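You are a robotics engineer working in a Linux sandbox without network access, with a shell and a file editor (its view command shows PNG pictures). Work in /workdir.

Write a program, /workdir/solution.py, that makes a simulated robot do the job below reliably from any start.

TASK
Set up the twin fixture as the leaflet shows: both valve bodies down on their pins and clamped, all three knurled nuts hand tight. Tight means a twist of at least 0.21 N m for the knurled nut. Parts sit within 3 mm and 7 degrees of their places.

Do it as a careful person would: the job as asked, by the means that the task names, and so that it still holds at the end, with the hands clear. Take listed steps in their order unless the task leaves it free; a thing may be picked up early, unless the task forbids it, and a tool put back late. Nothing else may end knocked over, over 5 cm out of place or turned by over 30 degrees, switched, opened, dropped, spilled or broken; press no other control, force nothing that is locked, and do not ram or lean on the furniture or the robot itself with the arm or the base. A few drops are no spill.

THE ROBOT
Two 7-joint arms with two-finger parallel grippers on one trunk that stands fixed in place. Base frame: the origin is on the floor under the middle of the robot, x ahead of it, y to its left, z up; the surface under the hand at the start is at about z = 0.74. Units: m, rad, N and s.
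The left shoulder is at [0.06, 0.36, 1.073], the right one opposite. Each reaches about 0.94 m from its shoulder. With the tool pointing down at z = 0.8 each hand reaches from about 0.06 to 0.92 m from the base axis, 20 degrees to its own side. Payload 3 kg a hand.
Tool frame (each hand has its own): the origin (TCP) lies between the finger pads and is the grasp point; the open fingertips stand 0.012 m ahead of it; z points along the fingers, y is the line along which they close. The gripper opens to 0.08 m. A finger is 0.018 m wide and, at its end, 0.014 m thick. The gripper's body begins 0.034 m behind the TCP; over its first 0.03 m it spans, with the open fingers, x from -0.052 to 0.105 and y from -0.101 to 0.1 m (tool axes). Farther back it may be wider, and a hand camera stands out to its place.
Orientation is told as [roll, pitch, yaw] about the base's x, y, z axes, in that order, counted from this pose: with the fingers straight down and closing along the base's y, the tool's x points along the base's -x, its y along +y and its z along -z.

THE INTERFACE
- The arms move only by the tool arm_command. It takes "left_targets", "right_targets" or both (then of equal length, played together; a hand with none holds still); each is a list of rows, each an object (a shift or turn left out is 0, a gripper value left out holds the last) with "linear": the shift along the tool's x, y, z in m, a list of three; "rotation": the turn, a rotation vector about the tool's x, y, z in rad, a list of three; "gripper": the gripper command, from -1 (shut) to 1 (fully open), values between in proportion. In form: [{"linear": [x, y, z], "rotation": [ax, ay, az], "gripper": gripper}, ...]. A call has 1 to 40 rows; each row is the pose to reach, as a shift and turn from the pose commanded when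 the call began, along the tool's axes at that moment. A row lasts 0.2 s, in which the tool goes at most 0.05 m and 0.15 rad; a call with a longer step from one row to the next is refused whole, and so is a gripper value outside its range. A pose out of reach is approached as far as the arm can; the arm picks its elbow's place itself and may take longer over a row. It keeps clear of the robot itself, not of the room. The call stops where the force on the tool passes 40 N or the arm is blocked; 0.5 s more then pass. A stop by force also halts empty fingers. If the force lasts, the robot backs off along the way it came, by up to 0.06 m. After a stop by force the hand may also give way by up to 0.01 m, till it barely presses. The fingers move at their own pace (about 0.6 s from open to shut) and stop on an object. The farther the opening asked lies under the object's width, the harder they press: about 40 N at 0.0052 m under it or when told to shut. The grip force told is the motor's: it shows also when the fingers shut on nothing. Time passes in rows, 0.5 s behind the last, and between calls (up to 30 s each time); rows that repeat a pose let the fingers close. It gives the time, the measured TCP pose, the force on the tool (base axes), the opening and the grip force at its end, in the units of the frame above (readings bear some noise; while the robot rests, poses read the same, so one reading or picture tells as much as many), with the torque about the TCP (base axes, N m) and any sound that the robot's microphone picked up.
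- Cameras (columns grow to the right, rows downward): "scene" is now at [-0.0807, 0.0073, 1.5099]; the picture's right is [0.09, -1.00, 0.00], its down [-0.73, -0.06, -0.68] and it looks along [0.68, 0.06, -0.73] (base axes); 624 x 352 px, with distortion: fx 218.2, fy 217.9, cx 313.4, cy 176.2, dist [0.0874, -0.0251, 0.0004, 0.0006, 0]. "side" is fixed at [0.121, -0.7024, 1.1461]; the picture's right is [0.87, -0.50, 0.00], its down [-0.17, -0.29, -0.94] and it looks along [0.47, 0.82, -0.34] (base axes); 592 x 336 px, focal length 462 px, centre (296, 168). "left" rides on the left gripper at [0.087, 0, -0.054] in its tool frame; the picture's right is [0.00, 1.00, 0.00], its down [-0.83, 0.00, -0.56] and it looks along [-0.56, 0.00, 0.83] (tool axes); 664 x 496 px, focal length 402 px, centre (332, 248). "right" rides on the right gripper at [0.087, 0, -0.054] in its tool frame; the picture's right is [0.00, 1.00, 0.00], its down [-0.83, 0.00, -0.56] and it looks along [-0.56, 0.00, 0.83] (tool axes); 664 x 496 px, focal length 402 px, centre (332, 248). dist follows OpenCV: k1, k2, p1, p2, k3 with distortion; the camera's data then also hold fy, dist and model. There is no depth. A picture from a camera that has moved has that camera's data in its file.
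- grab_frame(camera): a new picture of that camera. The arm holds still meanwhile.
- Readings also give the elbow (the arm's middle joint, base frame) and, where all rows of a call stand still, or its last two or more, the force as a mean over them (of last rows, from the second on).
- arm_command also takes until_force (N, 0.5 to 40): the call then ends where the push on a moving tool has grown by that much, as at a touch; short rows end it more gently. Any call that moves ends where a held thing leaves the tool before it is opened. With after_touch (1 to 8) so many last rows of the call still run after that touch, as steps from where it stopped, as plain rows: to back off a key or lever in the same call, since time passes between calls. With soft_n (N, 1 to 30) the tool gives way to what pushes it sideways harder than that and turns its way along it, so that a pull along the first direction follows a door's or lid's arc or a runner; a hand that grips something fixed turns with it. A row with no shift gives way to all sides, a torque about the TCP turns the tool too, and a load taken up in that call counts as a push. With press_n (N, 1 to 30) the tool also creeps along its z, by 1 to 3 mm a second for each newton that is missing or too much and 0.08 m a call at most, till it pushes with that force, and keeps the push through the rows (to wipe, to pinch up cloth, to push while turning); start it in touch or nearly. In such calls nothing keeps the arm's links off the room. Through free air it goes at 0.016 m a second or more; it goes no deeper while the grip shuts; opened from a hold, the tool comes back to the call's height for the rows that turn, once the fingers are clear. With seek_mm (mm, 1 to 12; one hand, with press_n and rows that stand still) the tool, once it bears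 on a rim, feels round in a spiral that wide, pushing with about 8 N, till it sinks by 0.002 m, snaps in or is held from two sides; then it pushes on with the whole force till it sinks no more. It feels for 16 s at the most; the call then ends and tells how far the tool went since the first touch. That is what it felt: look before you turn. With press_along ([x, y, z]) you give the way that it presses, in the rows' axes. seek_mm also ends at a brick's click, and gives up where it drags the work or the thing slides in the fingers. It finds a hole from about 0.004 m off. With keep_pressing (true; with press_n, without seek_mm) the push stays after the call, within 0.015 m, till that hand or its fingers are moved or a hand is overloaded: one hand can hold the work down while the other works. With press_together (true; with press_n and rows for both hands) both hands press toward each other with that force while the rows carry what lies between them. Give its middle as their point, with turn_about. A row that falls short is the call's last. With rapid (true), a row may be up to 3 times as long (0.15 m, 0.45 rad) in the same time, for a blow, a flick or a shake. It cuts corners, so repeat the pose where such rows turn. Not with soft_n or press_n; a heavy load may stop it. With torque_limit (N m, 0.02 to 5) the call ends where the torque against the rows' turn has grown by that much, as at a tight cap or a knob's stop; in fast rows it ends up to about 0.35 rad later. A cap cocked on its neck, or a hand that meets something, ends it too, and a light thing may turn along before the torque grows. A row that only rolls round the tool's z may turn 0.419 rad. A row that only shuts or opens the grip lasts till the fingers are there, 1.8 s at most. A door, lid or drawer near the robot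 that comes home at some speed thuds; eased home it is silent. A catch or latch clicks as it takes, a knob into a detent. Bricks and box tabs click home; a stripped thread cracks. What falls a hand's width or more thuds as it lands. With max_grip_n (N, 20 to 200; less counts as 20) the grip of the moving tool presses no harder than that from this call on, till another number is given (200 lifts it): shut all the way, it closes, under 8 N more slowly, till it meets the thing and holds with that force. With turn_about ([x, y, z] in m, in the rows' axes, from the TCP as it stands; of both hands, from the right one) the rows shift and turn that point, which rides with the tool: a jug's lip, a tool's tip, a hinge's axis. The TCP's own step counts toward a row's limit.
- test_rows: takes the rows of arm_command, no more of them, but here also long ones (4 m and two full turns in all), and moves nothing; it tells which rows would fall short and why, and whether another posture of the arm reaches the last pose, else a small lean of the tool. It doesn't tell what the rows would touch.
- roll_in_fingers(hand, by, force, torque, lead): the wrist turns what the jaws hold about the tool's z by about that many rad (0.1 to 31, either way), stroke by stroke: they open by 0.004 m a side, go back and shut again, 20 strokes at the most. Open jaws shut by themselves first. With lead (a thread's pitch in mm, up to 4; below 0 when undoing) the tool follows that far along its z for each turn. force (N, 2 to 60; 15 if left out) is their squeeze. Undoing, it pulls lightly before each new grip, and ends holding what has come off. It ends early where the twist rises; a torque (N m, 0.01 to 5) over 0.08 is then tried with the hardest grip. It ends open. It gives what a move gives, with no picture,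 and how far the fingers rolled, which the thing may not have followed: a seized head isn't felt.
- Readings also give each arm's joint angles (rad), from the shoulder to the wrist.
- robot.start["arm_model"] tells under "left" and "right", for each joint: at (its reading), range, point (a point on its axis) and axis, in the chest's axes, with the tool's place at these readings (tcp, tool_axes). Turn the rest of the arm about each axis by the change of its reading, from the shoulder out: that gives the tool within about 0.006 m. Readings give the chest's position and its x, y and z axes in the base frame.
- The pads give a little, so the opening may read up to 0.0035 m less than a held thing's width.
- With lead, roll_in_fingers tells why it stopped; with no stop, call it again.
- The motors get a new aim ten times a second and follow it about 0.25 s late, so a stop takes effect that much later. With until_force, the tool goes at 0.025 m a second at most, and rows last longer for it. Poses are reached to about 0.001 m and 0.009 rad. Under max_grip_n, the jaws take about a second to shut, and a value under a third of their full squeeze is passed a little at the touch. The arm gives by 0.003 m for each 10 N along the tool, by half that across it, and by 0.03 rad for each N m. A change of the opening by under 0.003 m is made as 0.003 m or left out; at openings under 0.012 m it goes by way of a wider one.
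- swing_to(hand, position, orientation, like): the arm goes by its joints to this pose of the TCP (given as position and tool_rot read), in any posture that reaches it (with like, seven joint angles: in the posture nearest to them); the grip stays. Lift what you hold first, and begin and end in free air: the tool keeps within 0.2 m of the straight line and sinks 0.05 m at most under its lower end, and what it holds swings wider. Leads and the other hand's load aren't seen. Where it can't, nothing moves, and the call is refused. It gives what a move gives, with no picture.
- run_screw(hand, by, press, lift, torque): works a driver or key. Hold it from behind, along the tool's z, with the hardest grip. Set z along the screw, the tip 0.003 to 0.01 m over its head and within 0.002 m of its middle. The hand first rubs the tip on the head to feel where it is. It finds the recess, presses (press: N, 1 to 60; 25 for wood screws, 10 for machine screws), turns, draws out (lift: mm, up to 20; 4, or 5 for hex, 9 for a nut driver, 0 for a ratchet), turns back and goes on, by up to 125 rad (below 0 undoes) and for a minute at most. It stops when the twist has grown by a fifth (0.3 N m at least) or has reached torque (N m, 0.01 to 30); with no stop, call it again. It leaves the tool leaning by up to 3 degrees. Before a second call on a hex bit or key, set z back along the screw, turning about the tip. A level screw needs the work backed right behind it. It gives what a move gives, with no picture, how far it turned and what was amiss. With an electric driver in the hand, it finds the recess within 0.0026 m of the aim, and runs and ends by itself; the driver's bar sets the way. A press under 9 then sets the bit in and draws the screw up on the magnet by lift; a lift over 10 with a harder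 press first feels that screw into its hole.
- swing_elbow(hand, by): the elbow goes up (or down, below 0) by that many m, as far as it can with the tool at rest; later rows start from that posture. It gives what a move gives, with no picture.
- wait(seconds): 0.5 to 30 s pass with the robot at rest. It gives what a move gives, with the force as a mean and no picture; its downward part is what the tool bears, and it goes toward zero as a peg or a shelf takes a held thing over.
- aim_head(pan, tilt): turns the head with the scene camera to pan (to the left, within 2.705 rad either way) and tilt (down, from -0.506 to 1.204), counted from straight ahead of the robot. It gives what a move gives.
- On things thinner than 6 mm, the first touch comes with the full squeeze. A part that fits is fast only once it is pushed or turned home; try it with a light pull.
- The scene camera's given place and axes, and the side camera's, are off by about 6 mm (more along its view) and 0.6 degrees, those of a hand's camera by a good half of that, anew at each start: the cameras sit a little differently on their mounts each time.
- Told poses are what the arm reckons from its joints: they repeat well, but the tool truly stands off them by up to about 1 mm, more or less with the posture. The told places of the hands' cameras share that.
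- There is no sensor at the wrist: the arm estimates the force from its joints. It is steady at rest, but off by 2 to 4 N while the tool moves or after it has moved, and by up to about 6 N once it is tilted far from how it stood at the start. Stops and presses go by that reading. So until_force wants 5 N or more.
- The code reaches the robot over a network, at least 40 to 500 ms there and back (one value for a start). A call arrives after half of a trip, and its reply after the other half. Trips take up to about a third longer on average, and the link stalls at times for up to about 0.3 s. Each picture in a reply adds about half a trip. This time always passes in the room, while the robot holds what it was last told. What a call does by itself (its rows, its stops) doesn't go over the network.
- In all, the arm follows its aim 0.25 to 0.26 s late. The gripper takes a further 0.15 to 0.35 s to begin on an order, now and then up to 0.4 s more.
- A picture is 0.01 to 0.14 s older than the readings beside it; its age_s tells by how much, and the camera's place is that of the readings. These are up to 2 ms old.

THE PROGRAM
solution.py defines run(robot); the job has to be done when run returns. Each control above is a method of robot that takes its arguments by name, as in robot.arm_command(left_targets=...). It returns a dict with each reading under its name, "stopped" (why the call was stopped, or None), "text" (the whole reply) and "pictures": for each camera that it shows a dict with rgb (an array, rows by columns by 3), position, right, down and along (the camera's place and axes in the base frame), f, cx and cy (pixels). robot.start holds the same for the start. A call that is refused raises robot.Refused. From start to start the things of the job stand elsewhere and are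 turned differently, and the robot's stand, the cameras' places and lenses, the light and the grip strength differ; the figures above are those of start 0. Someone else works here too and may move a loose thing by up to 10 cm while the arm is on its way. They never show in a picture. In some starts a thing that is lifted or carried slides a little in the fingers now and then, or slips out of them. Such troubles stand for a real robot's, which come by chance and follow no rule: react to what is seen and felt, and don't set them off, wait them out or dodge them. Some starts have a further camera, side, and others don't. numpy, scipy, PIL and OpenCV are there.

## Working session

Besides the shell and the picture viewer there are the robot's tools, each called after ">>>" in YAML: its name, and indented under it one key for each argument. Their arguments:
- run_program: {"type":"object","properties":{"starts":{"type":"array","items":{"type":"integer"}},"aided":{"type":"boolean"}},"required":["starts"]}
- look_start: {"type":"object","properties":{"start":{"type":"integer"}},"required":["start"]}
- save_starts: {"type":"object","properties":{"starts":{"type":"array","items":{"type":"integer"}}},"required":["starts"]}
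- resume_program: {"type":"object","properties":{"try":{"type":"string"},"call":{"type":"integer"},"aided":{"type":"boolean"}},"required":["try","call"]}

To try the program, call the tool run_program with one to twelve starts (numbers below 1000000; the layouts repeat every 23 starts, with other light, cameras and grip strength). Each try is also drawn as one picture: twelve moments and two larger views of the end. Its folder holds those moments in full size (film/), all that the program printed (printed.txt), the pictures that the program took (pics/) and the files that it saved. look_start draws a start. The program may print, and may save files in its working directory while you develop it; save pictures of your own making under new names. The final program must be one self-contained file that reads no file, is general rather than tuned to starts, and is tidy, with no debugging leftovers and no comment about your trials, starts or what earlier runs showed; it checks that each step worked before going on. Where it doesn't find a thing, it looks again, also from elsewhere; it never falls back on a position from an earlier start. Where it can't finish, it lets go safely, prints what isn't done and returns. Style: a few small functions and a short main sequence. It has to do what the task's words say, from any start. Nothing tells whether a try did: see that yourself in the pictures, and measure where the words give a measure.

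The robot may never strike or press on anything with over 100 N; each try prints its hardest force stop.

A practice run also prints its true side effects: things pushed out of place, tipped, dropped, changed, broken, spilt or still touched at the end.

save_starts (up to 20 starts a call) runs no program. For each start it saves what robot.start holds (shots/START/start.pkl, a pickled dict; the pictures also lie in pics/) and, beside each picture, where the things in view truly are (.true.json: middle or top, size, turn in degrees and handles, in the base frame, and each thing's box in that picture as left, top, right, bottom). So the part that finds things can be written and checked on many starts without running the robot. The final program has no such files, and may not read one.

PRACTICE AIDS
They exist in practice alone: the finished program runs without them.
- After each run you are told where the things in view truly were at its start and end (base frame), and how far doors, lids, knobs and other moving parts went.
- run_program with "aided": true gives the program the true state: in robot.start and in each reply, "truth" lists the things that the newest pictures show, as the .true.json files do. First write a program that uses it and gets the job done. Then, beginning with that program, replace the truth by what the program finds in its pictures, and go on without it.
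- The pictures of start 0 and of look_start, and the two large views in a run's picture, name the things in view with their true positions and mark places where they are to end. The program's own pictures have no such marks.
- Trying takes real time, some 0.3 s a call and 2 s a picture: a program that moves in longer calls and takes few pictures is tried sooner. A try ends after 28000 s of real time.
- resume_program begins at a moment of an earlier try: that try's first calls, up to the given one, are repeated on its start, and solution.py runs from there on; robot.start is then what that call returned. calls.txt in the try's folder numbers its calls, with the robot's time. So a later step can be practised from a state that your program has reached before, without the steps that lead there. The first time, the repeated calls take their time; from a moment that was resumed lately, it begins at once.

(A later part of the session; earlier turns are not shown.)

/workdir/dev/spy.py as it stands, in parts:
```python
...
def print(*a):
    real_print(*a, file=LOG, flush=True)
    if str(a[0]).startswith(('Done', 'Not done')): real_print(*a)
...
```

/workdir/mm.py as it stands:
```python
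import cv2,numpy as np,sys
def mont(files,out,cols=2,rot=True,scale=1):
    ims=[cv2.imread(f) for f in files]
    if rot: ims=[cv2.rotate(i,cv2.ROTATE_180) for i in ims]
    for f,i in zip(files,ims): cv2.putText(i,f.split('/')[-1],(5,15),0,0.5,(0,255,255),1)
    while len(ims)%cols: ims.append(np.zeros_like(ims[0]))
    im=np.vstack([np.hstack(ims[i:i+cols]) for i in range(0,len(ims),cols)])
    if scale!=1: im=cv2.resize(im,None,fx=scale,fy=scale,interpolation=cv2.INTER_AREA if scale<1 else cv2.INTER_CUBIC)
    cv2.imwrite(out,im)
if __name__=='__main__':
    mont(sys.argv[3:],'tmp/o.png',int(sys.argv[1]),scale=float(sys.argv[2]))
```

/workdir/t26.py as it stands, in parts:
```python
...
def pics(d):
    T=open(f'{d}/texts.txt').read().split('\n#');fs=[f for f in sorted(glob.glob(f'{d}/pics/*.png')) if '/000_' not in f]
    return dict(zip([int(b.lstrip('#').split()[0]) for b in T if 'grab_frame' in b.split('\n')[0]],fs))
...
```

```bash
cd /workdir && cat > t27.py <<'EOF'
from t26 import *
d='runs/015_start18';P=pics(d)
ks=[k for k in P if 63<k<76];print(ks)
for n in ks: cv2.imwrite(f'tmp/a{n}.png',cv2.imread(P[n]))
os.system('python3 mm.py 2 1 '+' '.join(f'tmp/a{n}.png' for n in ks[:4]))
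EOF
python3 t27.py;  sed -n '/^#65 /,/^#69 /p' runs/015_start18/texts.txt | grep -E "^#|left_position|left_width|left_finger|left_force|stopped|sound|heard"
```

```text
[64, 71, 73, 75]
#65 arm_command {'left_targets': 1}
left_position: [0.7476, 0.3425, 0.8174]
left_force: [-0.7, 1.7, 0.8]
left_width: 0.0198
left_finger_force: 0.1
#66 arm_command {'left_targets': 9, 'until_force': 8}
left_position: [0.7473, 0.3416, 0.7778]
left_force: [-0.2, 0.4, 0.2]
left_width: 0.0198
left_finger_force: 0.0
#67 arm_command {'left_targets': 1, 'max_grip_n': 40}
left_position: [0.7473, 0.3415, 0.7779]
left_force: [-0.2, 0.7, 0.1]
left_width: 0.0164
left_finger_force: 36.2
#68 arm_command {'left_targets': 1, 'max_grip_n': 40}
left_position: [0.7473, 0.3415, 0.778]
left_force: [-0.1, 0.7, -0.1]
left_width: 0.0285
left_finger_force: 0.2
#69 arm_command {'left_targets': 3}
```

View /workdir/tmp/o.png

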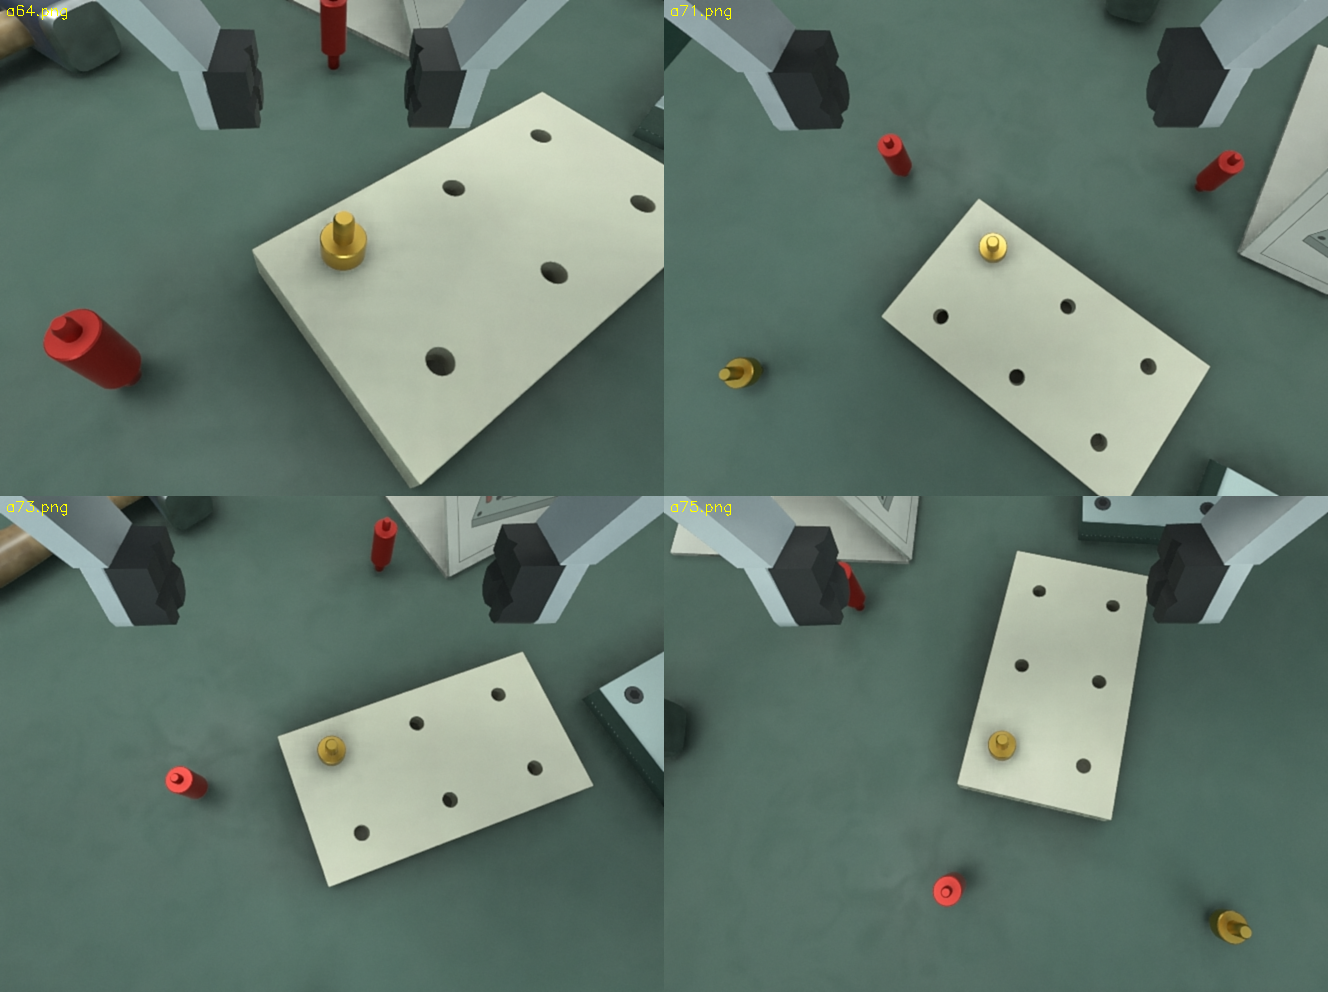

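```bash
cd /workdir && python3 brief.py $(ls -d runs/015_* | grep -v start18) | grep -v -E "PROBE|twist|seated False \[0. 0. 0.\]|end$|^Done" | cut -c1-230
```

```text
===== runs/015_start1
#35 t64 survey [690.7 -1. 760.7 0. leaflet 20 [('loca', 4), ('valv', 2), ('heel', 2), ('brid', 1), ('stra', 2), ('wash', 3), ('knur', 3)]
#36 t64 locating pin left c0.6 w8 (0.500,0.022,0.038) y-90 p-0 st0.475 w-0.1 -> (0.691,-0.073,0.046) y-120 p-0 st0.682 w-0.7
#42 t99 STOP [583.2 -19.2 807.7] 0.0 stopped in row 10 (left hand): the held thing left the tool
locating pin: stopped in row 10 (left hand): the held thing left the tool
#50 t115 search -> False [(([830.3, 358. , 757.7]), 0.98, 1), (([650. , 309.5, 757.7]), 0.85, 1), (([718.3, 465.8, 757.7]), 0.7, 1), (([593.3, -18.7, 749.7]), 0.77, 0)] TRUE [([0.593, -0.017, 0.749], 90), ([0.648, 0.312, 0.757], 0
#63 t144 locating pin left c1.1 w8 (0.830,0.357,0.038) y-105 p5 st0.684 w-1.0 -> (0.691,-0.029,0.046) y-60 p5 st0.674 w0.3
#69 t159 STOP [812.5 306. 794.8] 0.0 stopped in row 6 (left hand): the held thing left the tool
locating pin: stopped in row 6 (left hand): the held thing left the tool
#77 t175 search -> False [(([718.3, 465.8, 757.7]), 0.7, 1), (([593.3, -18.7, 749.7]), 0.77, 0), (([821.3, 325.4, 757.7]), 0.62, 1)] TRUE [([0.593, -0.017, 0.749], 90), ([0.69, -0.072, 0.765], 0), ([0.82, 0.327, 0.757], 0), ([0.71
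#78 t175 locating pin left c1.7 w8 (0.821,0.325,0.038) y-45 p-0 st0.680 w0.0 -> (0.691,-0.029,0.046) y-75 p-0 st0.658 w0.0
#85 t194 in hand [0. 0. 0.] [0. 0. 0.] sc 0.12 w 6.7 true [(([-0.6, 0.3, -4.8]), 95.0, 0)]
#86 t199 feel True [-0.2 0.1 3.7] F [1.0, 0.5, 0.0]
#88 t200 in hand [0. 0. 0.] [0. 0. 0.] sc 0.24 w 6.7 true [(([-1.1, 1.2, -4.7]), 95.0, 1)]
#89 t202 feel True [-0.6 0.2 3.9] F [-0.6, 0.2, -0.9]
#91 t204 in hand [0. 0. 0.] [0. 0. 0.] sc 0.19 w 6.7 true [(([-0.9, 0.8, -3.9]), 95.0, 0)]
#92 t206 feel True [-0.9 0.9 3.5] F [-0.6, 0.6, -0.6]
#94 t207 in hand [0. 0. 0.] [0. 0. 0.] sc 0.26 w 6.7 true [(([-0.7, 1.1, -4.1]), 95.0, 0)]
#95 t210 feel True [-0.3 -0.1 3.6] F [0.4, -1.3, 0.5]
#97 t211 in hand [0. 0. 0.] [0. 0. 0.] sc 0.16 w 6.7 true [(([-0.8, 0.9, -4.2]), 95.0, 0)]
#98 t214 feel True [-1.1 0.8 3.6] F [-0.1, 0.8, 0.5]
#100 t214 in hand [0. 0. 0.] [0. 0. 0.] sc 0.21 w 6.7 true [(([-1.1, 1. , -4.1]), 94.0, 0)]
#101 t218 feel True [-0.1 -0.1 3.4] F [2.2, -1.3, -0.7]
#103 t218 in hand [0. 0. 0.] [0. 0. 0.] sc 0.14 w 6.7 true [(([-0.1, 0.9, -4.1]), 94.0, 0)]
#104 t221 feel True [0. 0.6 3.4] F [1.4, 1.2, -2.1]
#106 t222 in hand [0. 0. 0.] [0. 0. 0.] sc 0.12 w 6.7 true [(([-0.1, 1. , -4. ]), 96.0, 1)]
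#107 t225 feel True [-1. -0.2 3.5] F [0.4, 0.8, -1.7]
#109 t226 in hand [0. 0. 0.] [0. 0. 0.] sc 0.17 w 6.7 true [(([-0.8, 1.1, -4. ]), 95.0, 0)]
#110 t229 feel True [-0.2 0.8 3.9] F [1.0, 0.8, -1.0]
#112 t230 in hand [0. 0. 0.] [0. 0. 0.] sc 0.25 w 6.7 true [(([-1.2, 1. , -4.7]), 95.0, 3)]
#113 t233 feel True [-1.1 -0.8 3.5] F [2.8, -1.1, -0.4]
#115 t234 in hand [0. 0. 0.] [0. 0. 0.] sc 0.11 w 6.7 true [(([-0.4, -0. , -4.5]), 95.0, 2)]
#116 t236 feel True [-1. 1.1 3.9] F [-0.2, 2.2, -0.2]
#118 t237 in hand [0. 0. 0.] [0. 0. 0.] sc 0.16 w 6.7 true [(([-0.9, 1.3, -4.4]), 94.0, 1)]
#119 t240 feel True [ 0.4 -0.1 3.4] F [2.7, -0.5, 0.7]
#121 t241 in hand [0. 0. 0.] [0. 0. 0.] sc 0.07 w 6.7 true [(([-0.9, 0.4, -3.9]), 94.0, 1)]
#122 t244 feel True [0.4 1.1 3.5] F [3.9, -1.4, -1.3]
#124 t245 in hand [0. 0. 0.] [0. 0. 0.] sc 0.09 w 6.7 true [(([-0.8, 1.1, -4. ]), 96.0, 1)]
#125 t248 feel True [-1.7 -0.3 3.5] F [0.0, 0.4, -0.1]
#128 t257 in hand [ 0. -0. -3.7] [-0.1 1.3 0. ] sc 0.68 w 6.7 true [(([-1. , 0.4, -0.2]), 125.0, 1)]
locating pin: it would not go down
#130 t261 feel True [ 0.2 -0.3 199.8] F [0.2, 1.6, 1.0]
#138 t276 search -> False [(([718.3, 465.8, 757.7]), 0.7, 1), (([593.3, -18.7, 749.7]), 0.77, 0), (([819.8, 325.7, 757.7]), 0.63, 1)] TRUE [([0.593, -0.017, 0.749], 90), ([0.69, -0.072, 0.765], 0), ([0.819, 0.327, 0.757], 0), ([0.
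#139 t276 locating pin left c1.7 w8 (0.718,0.466,0.038) y-45 p-0 st0.585 w-0.2 -> (0.691,-0.029,0.046) y-105 p-0 st0.658 w-0.5
#147 t299 in hand [ 0.1 -0.1 -3.2] [-0.1 0.2 0. ] sc 0.84 w 6.7 true [(([-0.6, 1. , -0.8]), 156.0, 0)]
#152 t307 locating pin left c0.6 w8 (0.820,0.326,0.038) y-60 p-0 st0.678 w-0.2 -> (0.691,0.027,0.046) y-75 p-0 st0.630 w-0.0
#158 t321 STOP [798.8 255.6 810.3] 0.0 stopped in row 8 (left hand): the held thing left the tool
locating pin: stopped in row 8 (left hand): the held thing left the tool
#166 t336 search -> False [(([593.3, -18.7, 749.7]), 0.77, 0), (([840.7, 334.3, 749.7]), 0.79, 0)] TRUE [([0.593, -0.017, 0.749], 90), ([0.69, -0.072, 0.765], 0), ([0.84, 0.336, 0.749], 90), ([0.69, -0.028, 0.765], 0)]
#167 t336 locating pin STOPOVER left c16.1 w18 (0.593,-0.019,0.017) y-12 p-30 st0.512 w1.2 -> (0.640,-0.125,0.038) y-150 p60 st0.654 w-1.1
#191 t415 locating pin STOPOVER left c68.6 w18 (0.837,0.338,0.018) y-48 p-5 st0.687 w-0.0 -> (0.643,0.116,0.038) y45 p-5 st0.545 w2.0
#203 t466 locating pin STOPOVER right c15.0 w18 (0.641,0.113,0.037) y45 p-30 st0.592 w-0.7 -> (0.641,0.054,0.046) y135 p60 st0.642 w1.0
#228 t533 valve body left c1.5 w50 (0.563,0.228,0.019) y-108 p-0 st0.445 w-0.8 -> (0.691,-0.052,0.049) y-90 p-0 st0.669 w-0.2
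#236 t556 feel True [ 0.4 -0.4 11.6] F [0.3, -0.8, -1.6]
#239 t560 feel True [-0.3 -0.4 11.6] F [0.4, -1.0, -1.9]
#242 t564 feel True [-0.1 0.1 11.5] F [1.0, -0.5, -1.5]
#275 t638 heel post left c0.4 w16 (0.635,0.233,0.040) y-58 p-0 st0.508 w-0.0 -> (0.691,0.133,0.048) y-75 p-0 st0.587 w-0.2
#282 t655 in hand [0. 0. 0.] [0. 0. 0.] sc 0.10 w 14.5 true [(([ -4.5, 13.9, -12.9]), -148.0, 16)]
#283 t657 feel True [ 0.1 -0.1 22.6] F [1.2, 0.4, -1.2]
#285 t658 in hand [0. 0. 0.] [0. 0. 0.] sc 0.10 w 14.5 true [(([ -5.2, 15.1, -12.5]), -149.0, 21)]
#286 t661 feel True [-1. 0.2 22. ] F [-1.0, -0.5, -1.2]
#288 t662 in hand [0. 0. 0.] [0. 0. 0.] sc 0.13 w 14.5 true [(([ -5.4, 17.1, -10.6]), -150.0, 28)]
#289 t667 feel False [-0.3 0.8 -3.2] F [0.1, 0.0, -0.2]
#292 t669 seated False [ 0.1 0.7 -0. ] 0.13 true [(([-6.7, 24. , -5.2]), -164.0, 90)]
#298 t682 seated False [1.8 0.9 0. ] 0.11 true [(([-6.7, 24. , -5.2]), -164.0, 90)]
#298 t682 seated False [ 2.4 -1.4 0. ] 0.04 true [(([-6.7, 24. , -5.2]), -164.0, 90)]
#298 t682 seated False [-3. -0.7 0. ] 0.19 true [(([-6.7, 24. , -5.2]), -164.0, 90)]
#298 t682 search -> False [(([684.1, 155.9, 769.1]), 0.8, 0)] TRUE [([0.684, 0.157, 0.768], 90), ([0.69, -0.134, 0.772], 0)]
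#299 t682 heel post STOPOVER left c16.3 w16 (0.686,0.149,0.036) y-75 p-5 st0.571 w-0.2 -> (0.491,0.232,0.016) y-90 p-5 st0.374 w-0.5
#311 t728 heel post right c12.5 w16 (0.491,0.227,0.017) y90 p-30 st0.590 w-0.2 -> (0.683,0.137,0.046) y150 p60 st0.688 w1.2
#324 t762 bridge clamp right c0.8 w26 (0.827,-0.303,0.019) y136 p-0 st0.689 w1.5 -> (0.691,-0.001,0.064) y90 p-0 st0.641 w0.3
#332 t787 feel True [0.7 1.4 8.3] F [1.6, 0.3, 1.5]
#334 t788 in hand [-0. 0.3 -3.8] [-0.1 -0.1 0. ] sc 0.81 w 25.8 true [(([-0.3, 0.1, -0.4]), -90.0, 1)]
#335 t790 feel True [1.3 0.3 4. ] F [-1.2, 0.5, -1.5]
#342 t798 strap clamp STOPOVER right c2.4 w26 (0.627,-0.391,0.015) y55 p-0 st0.493 w0.2 -> (0.611,-0.361,0.015) y-45 p-0 st0.476 w-1.6
#379 t896 washer right c0.0 w23 (0.753,-0.405,0.032) y44 p-0 st0.614 w0.0 -> (0.691,-0.105,0.078) y90 p-0 st0.594 w0.4
#387 t921 feel False [ 0.6 0.9 -3. ] F [1.9, 0.6, 1.3]
#391 t924 washer right c0.0 w23 (0.749,-0.345,0.032) y46 p-0 st0.609 w-0.0 -> (0.691,-0.001,0.078) y90 p-0 st0.640 w0.3
#399 t948 feel False [ 0.7 1.1 -3.2] F [0.4, 0.2, 2.6]
#403 t950 washer right c0.7 w23 (0.745,-0.285,0.032) y15 p-5 st0.592 w-0.6 -> (0.690,0.102,0.078) y60 p-5 st0.680 w-0.4
#411 t974 in hand [0.1 0.2 0.1] [ 0.2 -0.9 -0. ] sc 0.50 w 21.8 true [(([-1. , -0.7, -0.2]), -41.0, 2)]
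#412 t978 feel False [ 1. 1.5 -2.7] F [1.8, 3.0, 1.6]
#447 t1345 knurled nut left c0.1 w30 (0.554,-0.036,0.019) y-30 p-0 st0.556 w0.9 -> (0.691,0.103,0.094) y-60 p-0 st0.594 w0.1
===== runs/015_start11
#35 t63 survey [690.1 99.6 760.6 0. leaflet 20 [('loca', 4), ('valv', 2), ('heel', 2), ('brid', 1), ('stra', 2), ('wash', 3), ('knur', 3)]
#72 t155 locating pin STOPOVER left c15.6 w18 (0.633,0.334,0.017) y24 p-30 st0.439 w1.2 -> (0.641,0.044,0.046) y-135 p60 st0.573 w-1.1
#183 t392 washer right c0.5 w23 (0.826,-0.267,0.032) y-29 p-0 st0.690 w-1.4 -> (0.690,-0.004,0.078) y90 p-0 st0.637 w0.3
#191 t416 feel False [ 0.5 -0.4 -2.6] F [-1.0, -0.6, 2.5]
#195 t419 washer right c1.5 w23 (0.830,-0.206,0.031) y-14 p-10 st0.676 w-1.2 -> (0.690,0.098,0.078) y90 p-10 st0.674 w0.2
#203 t441 feel False [ 1. 0.2 -1.6] F [-0.6, 2.3, 4.1]
#207 t444 washer right c4.1 w23 (0.846,-0.152,0.031) y37 p-20 st0.678 w-0.4 -> (0.688,0.202,0.078) y45 p-20 st0.695 w-0.7
washer: it is not where it was seen
#217 t468 search -> False [(([ 838.8, -147.9, 763.4]), 0.45, 1)] TRUE [([0.838, -0.147, 0.763], 0), ([0.69, -0.004, 0.804], 0)]
#218 t468 washer right c4.3 w23 (0.836,-0.148,0.031) y0 p-20 st0.667 w-1.0 -> (0.688,0.202,0.078) y30 p-20 st0.696 w-1.0
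#225 t492 in hand [0. 0. 0.] [ 0. -0. 0.] sc 0.11 w 22.1 true [(([-0.5, 0.3, -0.1]), -68.0, 2)]
#260 t841 knurled nut STOPOVER right c1.5 w30 (0.750,-0.237,0.019) y16 p-0 st0.622 w-0.7 -> (0.570,-0.100,0.019) y75 p-0 st0.496 w0.1
#272 t871 knurled nut left c0.0 w30 (0.570,-0.100,0.019) y-90 p-0 st0.609 w-0.1 -> (0.690,0.204,0.093) y-60 p-0 st0.562 w-0.0
===== runs/015_start12
#35 t72 survey [540.6 49.7 760.3 0. leaflet 20 [('loca', 4), ('valv', 2), ('heel', 2), ('brid', 1), ('stra', 2), ('wash', 3), ('knur', 3)]
#176 t466 washer right c0.1 w23 (0.640,-0.342,0.031) y105 p-0 st0.501 w1.0 -> (0.541,-0.054,0.078) y90 p-0 st0.484 w0.2
#184 t490 feel False [ 0.9 0.3 -3.1] F [-0.7, -0.5, 0.8]
#188 t494 washer right c0.2 w23 (0.652,-0.283,0.031) y135 p-0 st0.517 w1.4 -> (0.541,0.050,0.078) y90 p-0 st0.546 w0.1
#197 t522 feel False [ 0.7 0.1 -3.2] F [-0.2, -0.3, 0.0]
#201 t525 washer right c0.0 w23 (0.666,-0.227,0.031) y63 p-0 st0.541 w0.1 -> (0.540,0.154,0.078) y90 p-0 st0.617 w-0.0
#203 t531 located [-3.9 4.1 0. ] 0.0deg sc 0.78 loose 4 true [(([-0.6, 0.2, -0.1]), -101.0, 0)]
washer: something is in the way
#211 t548 search -> False [(([ 663. , -223.6, 763.1]), 0.6, 1)] TRUE [([0.662, -0.223, 0.763], 0), ([0.54, 0.049, 0.804], 0), ([0.541, -0.054, 0.804], 0)]
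#212 t548 washer right c0.8 w23 (0.663,-0.224,0.031) y45 p-0 st0.539 w-0.2 -> (0.540,0.154,0.078) y105 p-0 st0.617 w0.2
#221 t579 feel False [ 0.7 0.1 -3.3] F [-0.5, -0.9, -0.5]
#256 t960 knurled nut left c0.1 w30 (0.432,0.033,0.018) y-30 p-0 st0.421 w1.0 -> (0.540,0.154,0.093) y-75 p-0 st0.436 w-0.1
===== runs/015_start13
#35 t65 survey [590.2 0.5 760. 0. leaflet 20 [('loca', 4), ('valv', 2), ('heel', 2), ('brid', 1), ('stra', 2), ('wash', 3), ('knur', 3)]
#62 t148 locating pin left c1.1 w8 (0.712,0.255,0.037) y-15 p-0 st0.580 w0.7 -> (0.590,0.028,0.045) y-75 p-0 st0.543 w0.0
locating pin: the grip missed
#75 t173 search -> False [(([662. , 207.1, 748.9]), 0.76, 0), (([733.5, 326.9, 748.9]), 0.79, 0)] TRUE [([0.662, 0.206, 0.749], 90), ([0.59, -0.028, 0.765], 0), ([0.59, -0.072, 0.765], 0), ([0.733, 0.327, 0.749], 90)]
#76 t173 locating pin STOPOVER left c15.4 w18 (0.736,0.335,0.016) y-106 p-30 st0.633 w-1.0 -> (0.565,-0.155,0.045) y-135 p60 st0.680 w-0.8
#100 t248 locating pin ROUGH STOPOVER left c50.1 w34 (0.671,0.199,0.014) y-40 p-0 st0.555 w0.3 -> (0.720,0.433,0.014) y-40 p-0 st0.587 w-0.0
#110 t290 locating pin STOPOVER left c15.9 w18 (0.714,0.448,0.016) y-111 p-30 st0.641 w-1.3 -> (0.565,-0.155,0.045) y-135 p60 st0.680 w-0.8
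#112 t298 located [2.9 4.6 0. ] 12.5deg sc 0.76 loose 14 true [(([-0.6, 0.1, 0.1]), 146.0, 90)]
#118 t319 in hand [ 0.7 0.6 -2.8] [-0. 1.7 -0. ] sc 1.00 w 16.3 true [(([-1.1, 0.2, 0.9]), 123.0, 0)]
#148 t390 valve body left c0.6 w50 (0.485,0.338,0.018) y-31 p-0 st0.355 w0.3 -> (0.590,0.051,0.048) y-90 p-0 st0.532 w-0.3
#154 t405 STOP [494. 220.7 813. ] 0.0125 stopped in row 11 (left hand): the held thing left the tool
valve body: stopped in row 11 (left hand): the held thing left the tool
#162 t419 seated False [ 0.2 -0.3 0. ] 0.18
#162 t419 seated False [ 0.4 -0.6 0. ] 0.18
#162 t419 seated False [-0.2 -0.5 0. ] 0.08
#162 t419 search -> False [(([493.3, 246. , 750. ]), 1.0, 1)] TRUE [([0.493, 0.246, 0.75], 0), ([0.591, -0.05, 0.78], 0)]
#214 t539 strap clamp right c2.0 w26 (0.478,-0.211,0.014) y-79 p-0 st0.374 w-2.5 -> (0.590,-0.111,0.064) y90 p-0 st0.502 w0.3
#222 t564 in hand [-0. 0.9 -5. ] [ 0. -3. 0.2] sc 0.86 w 25.6 true [(([-0.2, -0.8, 0.3]), 90.0, 3)]
#241 t611 washer right c0.0 w23 (0.651,-0.434,0.031) y47 p-0 st0.516 w0.2 -> (0.590,-0.104,0.077) y90 p-0 st0.503 w0.3
#249 t633 feel False [ 0.2 0.1 -3.2] F [0.2, 0.0, 0.1]
#253 t636 washer right c0.0 w23 (0.639,-0.375,0.031) y61 p-0 st0.500 w0.3 -> (0.590,0.000,0.077) y90 p-0 st0.555 w0.2
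#262 t659 feel False [ 0.3 0.1 -3.3] F [0.0, 0.9, 0.1]
#266 t662 washer right c0.0 w23 (0.626,-0.316,0.031) y61 p-0 st0.490 w0.2 -> (0.590,0.104,0.077) y90 p-0 st0.619 w0.1
#275 t688 feel False [ 0.2 0.2 -2.8] F [0.1, -0.7, -1.0]
#309 t1051 knurled nut right c0.0 w30 (0.717,-0.230,0.018) y78 p-0 st0.592 w0.4 -> (0.590,0.104,0.093) y90 p-0 st0.618 w0.1
park: the arm fell short
===== runs/015_start15
#35 t55 survey [589. 51.1 760.5 0. leaflet 20 [('loca', 4), ('valv', 2), ('heel', 2), ('brid', 1), ('stra', 2), ('wash', 3), ('knur', 3)]
#87 t187 valve body left c0.6 w50 (0.758,0.351,0.019) y-29 p-0 st0.620 w0.3 -> (0.589,0.000,0.049) y-90 p-0 st0.557 w-0.2
#94 t204 in hand [ 0. -0.1 -5.2] [-0.1 -0.3 0. ] sc 0.88 w 49.7 true [(([ 0.9, -0.9, 0.4]), 90.0, 0)]
#99 t211 valve body left c0.8 w50 (0.481,0.363,0.019) y36 p-0 st0.350 w1.4 -> (0.589,0.102,0.049) y-90 p-0 st0.507 w-0.3
#107 t233 in hand [ 0. -0.4 -5.5] [-0. 0.2 0. ] sc 0.76 w 49.7 true [(([ 1., -1., 0.]), -90.0, 0)]
#166 t383 strap clamp right c4.3 w70 (0.479,0.075,0.014) y25 p-0 st0.528 w-1.2 -> (0.589,0.162,0.064) y-0 p-0 st0.658 w-1.6
#178 t408 washer right c0.3 w23 (0.655,-0.193,0.032) y150 p-0 st0.538 w1.6 -> (0.589,-0.053,0.078) y90 p-0 st0.526 w0.3
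#186 t429 feel True [-0.6 -0.4 -2.2] F [-0.4, 0.3, -0.4]
#190 t431 washer right c0.7 w23 (0.688,-0.144,0.032) y-0 p-0 st0.584 w-1.1 -> (0.589,0.051,0.078) y90 p-0 st0.584 w0.1
#198 t452 feel False [-1.2 -0.2 -2.9] F [0.0, -0.1, -1.1]
#202 t455 washer right c0.2 w23 (0.720,-0.093,0.032) y-16 p-0 st0.631 w-1.4 -> (0.589,0.155,0.078) y90 p-0 st0.652 w0.0
#210 t478 feel False [-0.7 0.2 -1.6] F [1.5, 2.7, -0.8]
#244 t844 knurled nut right c0.0 w30 (0.500,-0.175,0.019) y61 p-0 st0.404 w-0.1 -> (0.589,0.155,0.093) y90 p-0 st0.651 w0.0
#246 t848 located [-0.7 1.3 0. ] 0.0deg sc 0.52 loose 1 true [(([ 1.9, -1.8, -0.8]), 29.0, 0)]
===== runs/015_start19
#35 t57 survey [689.3 100.7 760.2 0. leaflet 20 [('loca', 4), ('valv', 2), ('heel', 2), ('brid', 1), ('stra', 2), ('wash', 3), ('knur', 3)]
#85 t186 valve body left c0.7 w50 (0.533,0.152,0.018) y-18 p-0 st0.442 w0.9 -> (0.689,0.050,0.048) y-90 p-0 st0.618 w-0.3
#93 t208 feel True [ 0.7 -1. 12.1] F [-0.4, -0.5, 0.9]
#124 t268 heel post left c0.4 w16 (0.672,0.592,0.039) y-30 p-0 st0.573 w-0.1 -> (0.689,0.235,0.047) y-75 p-0 st0.559 w-0.3
#130 t284 STOP [657.9 468.4 791.6] 0.0 stopped in row 11 (left hand): the held thing left the tool
heel post: stopped in row 11 (left hand): the held thing left the tool
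#138 t297 seated False [1.4 0.2 0. ] 0.12
#138 t297 search -> False [(([665.7, 477.1, 748.1]), 0.83, 0)] TRUE [([0.69, -0.034, 0.772], 0), ([0.666, 0.476, 0.748], 90)]
#139 t297 heel post ROUGH STOPOVER left c43.5 w45 (0.660,0.478,0.014) y-10 p-0 st0.535 w0.4 -> (0.604,0.462,0.014) y-10 p-0 st0.479 w0.4
#149 t329 heel post left c13.0 w16 (0.615,0.447,0.016) y-69 p45 st0.546 w-0.6 -> (0.684,0.240,0.047) y-45 p-45 st0.478 w0.2
heel post: it is not where it was seen
#159 t353 search -> False [(([605.2, 462.6, 748.1]), 0.71, 0)] TRUE [([0.69, -0.034, 0.772], 0), ([0.606, 0.462, 0.748], 90)]
#160 t353 heel post STOPOVER left c15.2 w16 (0.613,0.461,0.015) y-10 p-0 st0.487 w0.4 -> (0.535,0.336,0.015) y-45 p-0 st0.403 w0.1
#166 t380 STOP [599.8 438.8 767.8] 0.0 stopped in row 4 (left hand): the held thing left the tool
heel post: stopped in row 4 (left hand): the held thing left the tool
#174 t393 search -> False [(([602.3, 449.1, 748.1]), 0.72, 0)] TRUE [([0.69, -0.034, 0.772], 0), ([0.603, 0.448, 0.748], 90)]
#175 t393 heel post STOPOVER left c17.9 w16 (0.607,0.448,0.018) y-14 p-15 st0.441 w0.4 -> (0.493,0.377,0.018) y-45 p-15 st0.338 w-0.0
#186 t425 heel post left c13.6 w16 (0.500,0.371,0.016) y-45 p45 st0.495 w-0.0 -> (0.682,0.239,0.047) y-30 p-45 st0.471 w0.5
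#223 t512 strap clamp STOPOVER right c6.3 w70 (0.784,-0.077,0.014) y137 p-0 st0.698 w1.2 -> (0.529,-0.179,0.014) y135 p-0 st0.430 w1.2
#249 t581 washer right c0.1 w23 (0.808,-0.300,0.031) y0 p-0 st0.670 w-0.9 -> (0.689,-0.003,0.078) y90 p-0 st0.637 w0.3
#257 t604 feel False [-0.5 -0.3 -3.1] F [1.5, 1.7, 2.1]
#261 t606 washer right c0.5 w23 (0.802,-0.242,0.031) y57 p-0 st0.670 w0.1 -> (0.689,0.101,0.078) y90 p-0 st0.694 w0.2
#263 t611 located [-4.6 0.4 0. ] 0.0deg sc 0.75 loose 5 true [(([ 0.6, -0.4, -0. ]), -80.0, 0)]
#270 t631 feel False [-0.4 -1. -2.9] F [1.4, 0.9, 1.5]
#274 t634 washer right c4.1 w23 (0.787,-0.185,0.031) y42 p-20 st0.617 w-0.3 -> (0.687,0.203,0.077) y45 p-20 st0.696 w-0.7
#282 t660 in hand [0.8 0.8 0.6] [ 0.1 -3. -0. ] sc 0.64 w 21.8 true [(([-0.4, -1.6, 0.1]), -77.0, 1)]
#318 t1026 knurled nut left c0.1 w30 (0.576,0.039,0.018) y-32 p-0 st0.530 w0.8 -> (0.689,0.205,0.093) y-60 p-0 st0.561 w-0.0
===== runs/015_start20
#35 t69 survey [640.7 -0. 759.9 0. leaflet 20 [('loca', 4), ('valv', 2), ('heel', 2), ('brid', 1), ('stra', 2), ('wash', 3), ('knur', 3)]
#109 t267 heel post right c0.4 w16 (0.531,0.125,0.039) y103 p-0 st0.594 w0.2 -> (0.641,-0.134,0.047) y75 p-0 st0.541 w0.2
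#117 t289 feel True [ 0.7 1. 13.1] F [-0.6, 0.8, 1.2]
#120 t293 feel True [ 0.9 0.2 12.1] F [-0.5, 0.2, 1.5]
#179 t446 washer right c0.0 w23 (0.793,-0.362,0.031) y46 p-0 st0.652 w0.0 -> (0.641,-0.104,0.077) y90 p-0 st0.549 w0.4
#181 t453 located [-5.9 0.4 0. ] 0.0deg sc 0.77 loose 6 true [(([-0.6, -0.2, 0.3]), -105.0, 0)]
#187 t470 feel False [ 0.4 1.2 -2.8] F [-0.3, 0.8, 1.4]
#191 t473 washer right c0.0 w23 (0.808,-0.304,0.031) y46 p-0 st0.669 w-0.1 -> (0.641,-0.000,0.077) y90 p-0 st0.597 w0.2
#193 t479 located [-5.2 -0.1 0. ] 0.0deg sc 0.81 loose 5 true [(([-0.8, 1.1, 0.3]), -105.0, 0)]
#199 t497 feel False [ 0.4 1.2 -2.7] F [0.3, -0.2, 2.0]
#203 t500 washer right c1.4 w23 (0.819,-0.246,0.031) y76 p-5 st0.680 w0.4 -> (0.641,0.103,0.077) y90 p-5 st0.646 w0.1
#211 t525 feel False [ 0.9 0.6 -2.4] F [0.1, 0.4, 0.8]
#215 t528 knurled nut right c0.0 w30 (0.504,-0.390,0.018) y45 p-0 st0.373 w0.1 -> (0.641,-0.104,0.093) y75 p-0 st0.548 w0.1
#222 t550 in hand [0. 0. 0.] [0. 0. 0.] sc 0.08 w 28.2 true [(([ -1.9, -5.2, -11.1]), 180.0, 1)]
#223 t553 feel True [ 1.2 0.9 11.8] F [0.2, 1.7, -1.5]
#225 t554 in hand [0. 0. 0.] [0. 0. 0.] sc 0.04 w 28.2 true [(([ -2.1, -4.2, -11.5]), -180.0, 0)]
#226 t557 feel True [ 0.4 -0.3 11.8] F [0.9, 1.2, 0.4]
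#228 t558 in hand [0. 0. 0.] [0. 0. 0.] sc 0.05 w 28.2 true [(([ -2.1, -4.4, -11.6]), -180.0, 0)]
#229 t561 feel True [ 1.3 1. 11.8] F [1.2, 1.3, 0.1]
#231 t562 in hand [0. 0. 0.] [0. 0. 0.] sc 0.02 w 28.2 true [(([ -2.5, -5.1, -11.8]), 180.0, 0)]
#232 t565 feel True [ 0.1 1.8 11.8] F [1.5, 1.3, 0.5]
#234 t566 in hand [0. 0. 0.] [0. 0. 0.] sc 0.04 w 28.2 true [(([ -2. , -5.1, -11.4]), -180.0, 1)]
#235 t569 feel True [ 0.7 1.8 11.8] F [1.2, -0.1, -0.6]
#237 t570 in hand [0. 0. 0.] [0. 0. 0.] sc 0.02 w 28.2 true [(([ -2.6, -5.5, -11.4]), 179.0, 0)]
#238 t573 feel True [ 0.1 0.6 11.9] F [1.3, -0.6, 0.8]
#240 t574 in hand [0. 0. 0.] [0. 0. 0.] sc 0.03 w 28.2 true [(([ -2.4, -5.3, -10.8]), 179.0, 0)]
#241 t577 feel True [ 0.6 0.1 11.8] F [1.5, -0.1, 0.9]
#243 t578 in hand [0. 0. 0.] [0. 0. 0.] sc 0.03 w 28.2 true [(([ -1.8, -5.2, -11.8]), -179.0, 0)]
#244 t581 feel True [ 0.8 0.3 11.9] F [1.7, 1.1, 0.1]
#246 t582 in hand [0. 0. 0.] [0. 0. 0.] sc 0.10 w 28.2 true [(([ -2.4, -5.1, -11.7]), -179.0, 0)]
#247 t586 feel True [ 0.4 0.8 11.7] F [0.8, 0.7, 0.8]
#249 t587 in hand [0. 0. 0.] [0. 0. 0.] sc 0.03 w 28.2 true [(([ -2.6, -5. , -11.5]), 180.0, 1)]
#250 t590 feel True [ 1.3 0.6 11.6] F [1.3, 1.3, 0.4]
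#252 t591 in hand [0. 0. 0.] [0. 0. 0.] sc 0.05 w 28.2 true [(([ -2.3, -4.7, -11.5]), 180.0, 0)]
#253 t594 feel True [ 0.6 1.1 11.7] F [0.7, 0.7, 0.4]
#255 t595 in hand [0. 0. 0.] [0. 0. 0.] sc 0.02 w 28.2 true [(([ -1.8, -4.6, -11.8]), 179.0, 0)]
#256 t598 feel True [ 0.6 0.6 11.7] F [0.5, 0.5, 0.4]
#258 t600 in hand [0. 0. 0.] [0. 0. 0.] sc 0.03 w 28.2 true [(([ -2.1, -5. , -11.6]), 179.0, 0)]
#259 t603 feel True [ 0.7 0.4 11.7] F [-0.1, -0.3, 0.9]
#261 t604 in hand [0. 0. 0.] [0. 0. 0.] sc 0.05 w 28.2 true [(([ -1.9, -4.8, -11.4]), -179.0, 0)]
#262 t607 feel True [ 1.4 0.5 11.7] F [0.7, -0.6, 0.6]
#265 t615 in hand [0. 0. 0.] [0. 0. 0.] sc 0.00 w 27.9 true [(([ -4. , -3.4, -10.7]), 151.0, 0)]
#266 t617 feel True [ 0.9 0.6 11.3] F [-0.6, 0.2, 0.5]
knurled nut: it would not go down
#268 t620 feel True [ 0.1 -0.4 195. ] F [0.3, 0.4, 0.2]
#276 t635 search -> False [(([ 469.9, -136.1, 749.1]), 0.77, 1), (([ 630.3, -301.2, 749.1]), 0.72, 1), (([ 501. , -394.3, 749.1]), 0.64, 1)] TRUE [([0.63, -0.301, 0.749], 0), ([0.501, -0.394, 0.749], 0), ([0.469, -0.136, 0.749], 0
#307 t1000 knurled nut right c0.0 w30 (0.501,-0.394,0.018) y31 p-0 st0.371 w-0.2 -> (0.641,0.104,0.093) y90 p-0 st0.656 w0.1
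#313 t1019 STOP [ 533.9 -109.6 803.4] 0.0 stopped in row 24 (right hand): the held thing left the tool
knurled nut: stopped in row 24 (right hand): the held thing left the tool
#321 t1035 search -> False [(([ 529.2, -148.9, 749.1]), 0.78, 1)] TRUE [([0.64, -0.104, 0.816], 0), ([0.529, -0.149, 0.749], 0), ([0.64, 0.0, 0.816], 0)]
#322 t1035 knurled nut right c0.0 w30 (0.529,-0.149,0.018) y45 p-0 st0.440 w-0.4 -> (0.641,0.104,0.093) y75 p-0 st0.656 w-0.2
===== runs/015_start22
#35 t56 survey [589. -0.8 759. 0. leaflet 20 [('loca', 4), ('valv', 2), ('heel', 2), ('brid', 1), ('stra', 2), ('wash', 3), ('knur', 3)]
#36 t56 locating pin left c0.6 w8 (0.524,0.165,0.036) y-45 p-0 st0.425 w0.4 -> (0.589,-0.073,0.044) y-75 p-0 st0.601 w0.2
#43 t92 in hand [-0. -0. -3.4] [ 0. 0.5 -0. ] sc 0.89 w 6.6 true [(([0.8, 1.3, 1.8]), -87.0, 0)]
#100 t222 valve body left c0.7 w50 (0.466,0.295,0.017) y-124 p-0 st0.342 w-1.2 -> (0.589,0.050,0.047) y-90 p-0 st0.531 w-0.3
valve body: it is not where it was seen
#110 t242 search -> False [(([511.2, 347.7, 749. ]), 1.0, 1)] TRUE [([0.512, 0.348, 0.75], 0), ([0.59, -0.05, 0.78], 0)]
#111 t242 valve body STOPOVER left c2.3 w50 (0.511,0.348,0.017) y-124 p-0 st0.379 w-1.4 -> (0.429,0.200,0.017) y-90 p-0 st0.333 w-0.4
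#161 t349 bridge clamp right c0.2 w26 (0.406,-0.296,0.018) y54 p-0 st0.285 w-0.0 -> (0.589,-0.001,0.063) y90 p-0 st0.555 w0.2
#167 t361 STOP [ 417.1 -270.4 770.9] 0.0 stopped in row 4 (right hand): the held thing left the tool
bridge clamp: stopped in row 4 (right hand): the held thing left the tool
#175 t374 search -> False [(([ 407.4, -294.7, 747.5]), 0.96, 1)] TRUE [([0.409, -0.295, 0.748], 0)]
#213 t460 washer right c0.1 w23 (0.661,-0.375,0.030) y105 p-0 st0.522 w1.1 -> (0.589,-0.105,0.077) y90 p-0 st0.502 w0.3
#221 t480 feel False [-0.4 -1.3 -3.5] F [-1.1, 1.3, 0.1]
#225 t483 washer right c0.1 w23 (0.662,-0.315,0.030) y89 p-0 st0.524 w0.7 -> (0.589,-0.001,0.077) y75 p-0 st0.554 w-0.1
#234 t506 feel False [-0.4 -0.3 -2.9] F [-1.8, 0.2, 0.1]
#238 t509 washer right c0.1 w23 (0.662,-0.256,0.030) y105 p-0 st0.531 w0.9 -> (0.589,0.103,0.077) y90 p-0 st0.617 w0.1
#247 t533 feel False [ 0.3 -0.8 -3.5] F [-0.6, 0.8, 0.9]
#266 t713 knurled nut right c0.1 w30 (0.712,-0.192,0.017) y17 p-0 st0.595 w-0.7 -> (0.589,-0.001,0.092) y75 p-0 st0.553 w-0.1
#272 t724 STOP [ 698.8 -144.9 793.5] 0.0 stopped in row 5 (right hand): the held thing left the tool
knurled nut: stopped in row 5 (right hand): the held thing left the tool
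#280 t736 seated False [-0.2 -1.4 -0. ] 0.47
#280 t736 search -> False [(([705. , -90. , 748.3]), 0.69, 1), (([ 706.2, -176.8, 748.3]), 0.67, 1)] TRUE [([0.59, -0.104, 0.816], 0), ([0.706, -0.09, 0.749], 0)]
#296 t916 knurled nut right c3.0 w30 (0.705,-0.090,0.021) y44 p-0 st0.620 w-0.4 -> (0.589,0.103,0.095) y90 p-0 st0.616 w0.1
#298 t920 located [-0.4 -1. 0. ] 0.0deg sc 0.51 loose 1 true [(([1.4, 1. , 0.7]), 83.0, 0)]
===== runs/015_start3
#35 t58 survey [589.1 199.1 759.8 0. leaflet 20 [('loca', 4), ('valv', 2), ('heel', 2), ('brid', 1), ('stra', 2), ('wash', 3), ('knur', 3)]
#72 t149 locating pin ROUGH STOPOVER left c43.8 w19 (0.509,0.284,0.014) y-10 p-0 st0.384 w0.8 -> (0.430,0.320,0.014) y-10 p-0 st0.305 w0.7
locating pin: the grip missed
#85 t185 search -> False [(([450.9, 333.7, 748.7]), 0.73, 0)] TRUE [([0.451, 0.334, 0.749], 90), ([0.59, 0.172, 0.765], 0), ([0.59, 0.228, 0.765], 0), ([0.59, 0.128, 0.765], 0)]
#86 t185 locating pin STOPOVER left c15.1 w18 (0.448,0.341,0.016) y-67 p-30 st0.303 w-0.3 -> (0.607,0.042,0.045) y-105 p60 st0.641 w-0.5
#200 t452 washer right c0.2 w23 (0.717,-0.177,0.031) y-15 p-0 st0.601 w-1.3 -> (0.589,0.095,0.077) y90 p-0 st0.612 w0.1
#208 t475 feel False [-0.4 0.1 -2.4] F [-0.7, 2.8, 1.3]
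#212 t477 washer right c0.1 w23 (0.754,-0.128,0.031) y56 p-0 st0.651 w-0.1 -> (0.589,0.199,0.077) y90 p-0 st0.683 w-0.0
#214 t482 located [-5.1 2.8 0. ] 0.0deg sc 0.68 loose 5 true [(([2.1, 1.2, 0.4]), -122.0, 0)]
washer: something is in the way
#222 t496 search -> False [(([787.6, -78.3, 762.6]), 0.3, 1), (([ 749.2, -125.9, 762.6]), 0.61, 1)] TRUE [([0.783, -0.073, 0.763], 0), ([0.751, -0.124, 0.763], 0)]
#223 t496 washer right c0.7 w23 (0.787,-0.079,0.031) y41 p-5 st0.683 w-0.4 -> (0.589,0.198,0.077) y105 p-5 st0.674 w0.2
#225 t501 located [-6.6 4. 0. ] 0.0deg sc 0.78 loose 5 true [(([2. , 1.2, 0.4]), -122.0, 0)]
washer: something is in the way
#233 t514 search -> False [(([ 749.2, -125.9, 762.6]), 0.61, 1), (([781.1, -74.4, 762.6]), 0.65, 1)] TRUE [([0.783, -0.073, 0.763], 0), ([0.751, -0.124, 0.763], 0)]
#234 t514 washer right c0.4 w23 (0.749,-0.126,0.031) y151 p-0 st0.647 w1.5 -> (0.589,0.199,0.077) y75 p-0 st0.683 w-0.3
#243 t541 feel False [-0.5 -0. -2.8] F [0.4, -0.1, -0.2]
#247 t544 washer STOPOVER right c4.6 w23 (0.781,-0.074,0.033) y121 p-0 st0.694 w1.0 -> (0.468,-0.000,0.012) y90 p-0 st0.470 w0.1
#259 t578 washer left c1.5 w23 (0.468,-0.000,0.012) y-90 p-0 st0.470 w-0.1 -> (0.590,0.303,0.080) y-45 p-0 st0.447 w0.1
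#267 t600 feel False [ 0.6 0.3 -2.8] F [-1.2, 0.3, -0.9]
#272 t608 knurled nut right c0.0 w30 (0.733,-0.274,0.018) y60 p-0 st0.600 w0.1 -> (0.589,0.095,0.093) y90 p-0 st0.610 w0.1
#274 t614 located [-0.5 0.8 0. ] 0.0deg sc 0.53 loose 3 true [(([ 2.9, 1.6, -0. ]), 54.0, 0)]
#304 t975 knurled nut left c0.0 w30 (0.383,-0.115,0.018) y-135 p-0 st0.498 w-0.6 -> (0.590,0.303,0.093) y-45 p-0 st0.446 w0.1
===== runs/015_start7
#35 t64 survey [640.7 149.4 760.2 0. leaflet 20 [('loca', 4), ('valv', 2), ('heel', 2), ('brid', 1), ('stra', 2), ('wash', 3), ('knur', 3)]
#36 t64 locating pin left c0.6 w8 (0.771,0.303,0.037) y-30 p-0 st0.632 w0.3 -> (0.641,0.077,0.045) y-75 p-0 st0.564 w-0.1
#44 t106 feel True [-0.4 -0.7 10.5] F [-0.1, 1.1, -1.5]
#75 t167 locating pin STOPOVER left c15.4 w18 (0.535,0.157,0.016) y3 p-30 st0.387 w1.2 -> (0.657,-0.007,0.045) y-120 p60 st0.664 w-0.8
#176 t424 strap clamp STOPOVER right c1.9 w26 (0.680,-0.195,0.014) y72 p-0 st0.565 w0.2 -> (0.481,0.270,0.014) y135 p-0 st0.679 w0.6
#202 t494 washer right c0.1 w23 (0.768,-0.108,0.031) y47 p-0 st0.670 w-0.3 -> (0.641,0.045,0.078) y90 p-0 st0.622 w0.2
#204 t501 located [-4.7 1.7 0. ] 0.0deg sc 0.65 loose 6 true [(([0.6, 1.3, 0. ]), -87.0, 0)]
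#210 t516 feel False [ 0.4 0.1 -3.4] F [0.9, -1.4, 0.9]
#214 t519 washer right c0.5 w23 (0.766,-0.048,0.031) y32 p-0 st0.690 w-0.6 -> (0.641,0.149,0.078) y90 p-0 st0.686 w0.1
#216 t524 located [-5.3 1.9 0. ] 0.0deg sc 0.76 loose 5 true [(([0.3, 1.1, 0. ]), -87.0, 0)]
washer: something is in the way
#224 t539 search -> False [(([763.9, 12. , 763. ]), 0.3, 1), (([761.2, -46. , 763. ]), 0.63, 1)] TRUE [([0.758, 0.015, 0.763], 0), ([0.761, -0.045, 0.763], 0), ([0.64, 0.045, 0.804], 0)]
#226 t547 washer left c1.0 w23 (0.763,0.012,0.031) y-28 p-5 st0.687 w0.8 -> (0.641,0.150,0.078) y-90 p-5 st0.526 w-0.4
#228 t555 located [-6. 2.1 0. ] 0.0deg sc 0.84 loose 5 true [(([0.1, 0.9, 0. ]), -87.0, 0)]
#234 t571 feel False [-0.6 0.5 -2.5] F [-1.4, 1.2, -1.0]
#238 t574 washer left c3.0 w23 (0.760,-0.045,0.033) y-30 p-10 st0.695 w0.8 -> (0.641,0.255,0.080) y-90 p-10 st0.500 w-0.6
#245 t592 in hand [ 0. -1.5 0.2] [ 0. -2.4 0. ] sc 0.72 w 21.8 true [(([-0.7, 1.5, 1.1]), -146.0, 0)]
#246 t596 feel False [-0.6 -0.3 -2.8] F [-0.3, 0.6, -0.9]
#266 t783 knurled nut right c0.1 w30 (0.693,-0.069,0.018) y90 p-0 st0.619 w0.4 -> (0.641,0.149,0.093) y75 p-0 st0.685 w-0.2
#268 t790 located [-0.1 -0.7 0. ] 0.0deg sc 0.54 loose 2
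#282 t973 knurled nut left c0.0 w30 (0.513,-0.008,0.018) y-120 p-0 st0.507 w-0.6 -> (0.641,0.253,0.093) y-60 p-0 st0.504 w-0.1
===== runs/015_start8
#35 t72 survey [589.8 50. 760.6 0. leaflet 20 [('loca', 4), ('valv', 2), ('heel', 2), ('brid', 1), ('stra', 2), ('wash', 3), ('knur', 3)]
#174 t459 washer right c0.0 w23 (0.628,-0.286,0.032) y60 p-0 st0.494 w0.1 -> (0.590,-0.054,0.078) y90 p-0 st0.526 w0.3
#182 t483 feel False [-0.5 -0.3 -3.2] F [1.8, -1.1, 2.8]
#186 t486 washer right c0.1 w23 (0.663,-0.237,0.032) y106 p-0 st0.536 w0.9 -> (0.590,0.050,0.078) y90 p-0 st0.584 w0.1
#195 t514 feel False [-0.1 0.2 -2.9] F [1.7, -1.7, 2.1]
#199 t518 washer right c0.3 w23 (0.697,-0.188,0.032) y-29 p-0 st0.579 w-1.6 -> (0.590,0.154,0.078) y90 p-0 st0.652 w0.0
#208 t550 feel False [-0.5 0.1 -2.4] F [2.1, 0.3, 1.7]
#212 t554 knurled nut right c0.0 w30 (0.545,-0.285,0.019) y14 p-0 st0.417 w-0.7 -> (0.590,-0.054,0.093) y75 p-0 st0.525 w-0.0
#214 t561 located [-0.9 -0.2 0. ] 0.0deg sc 0.54 loose 3 true [(([ 1.5, -0.2, -0.9]), -131.0, 0)]
#243 t928 knurled nut left c0.1 w30 (0.494,0.115,0.019) y-30 p-0 st0.424 w0.8 -> (0.590,0.154,0.093) y-60 p-0 st0.482 w0.1
#245 t934 located [0.1 0.1 0. ] 0.0deg sc 0.47 loose 1 true [(([ 0.8, -0.4, -0.9]), 105.0, 0)]
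```

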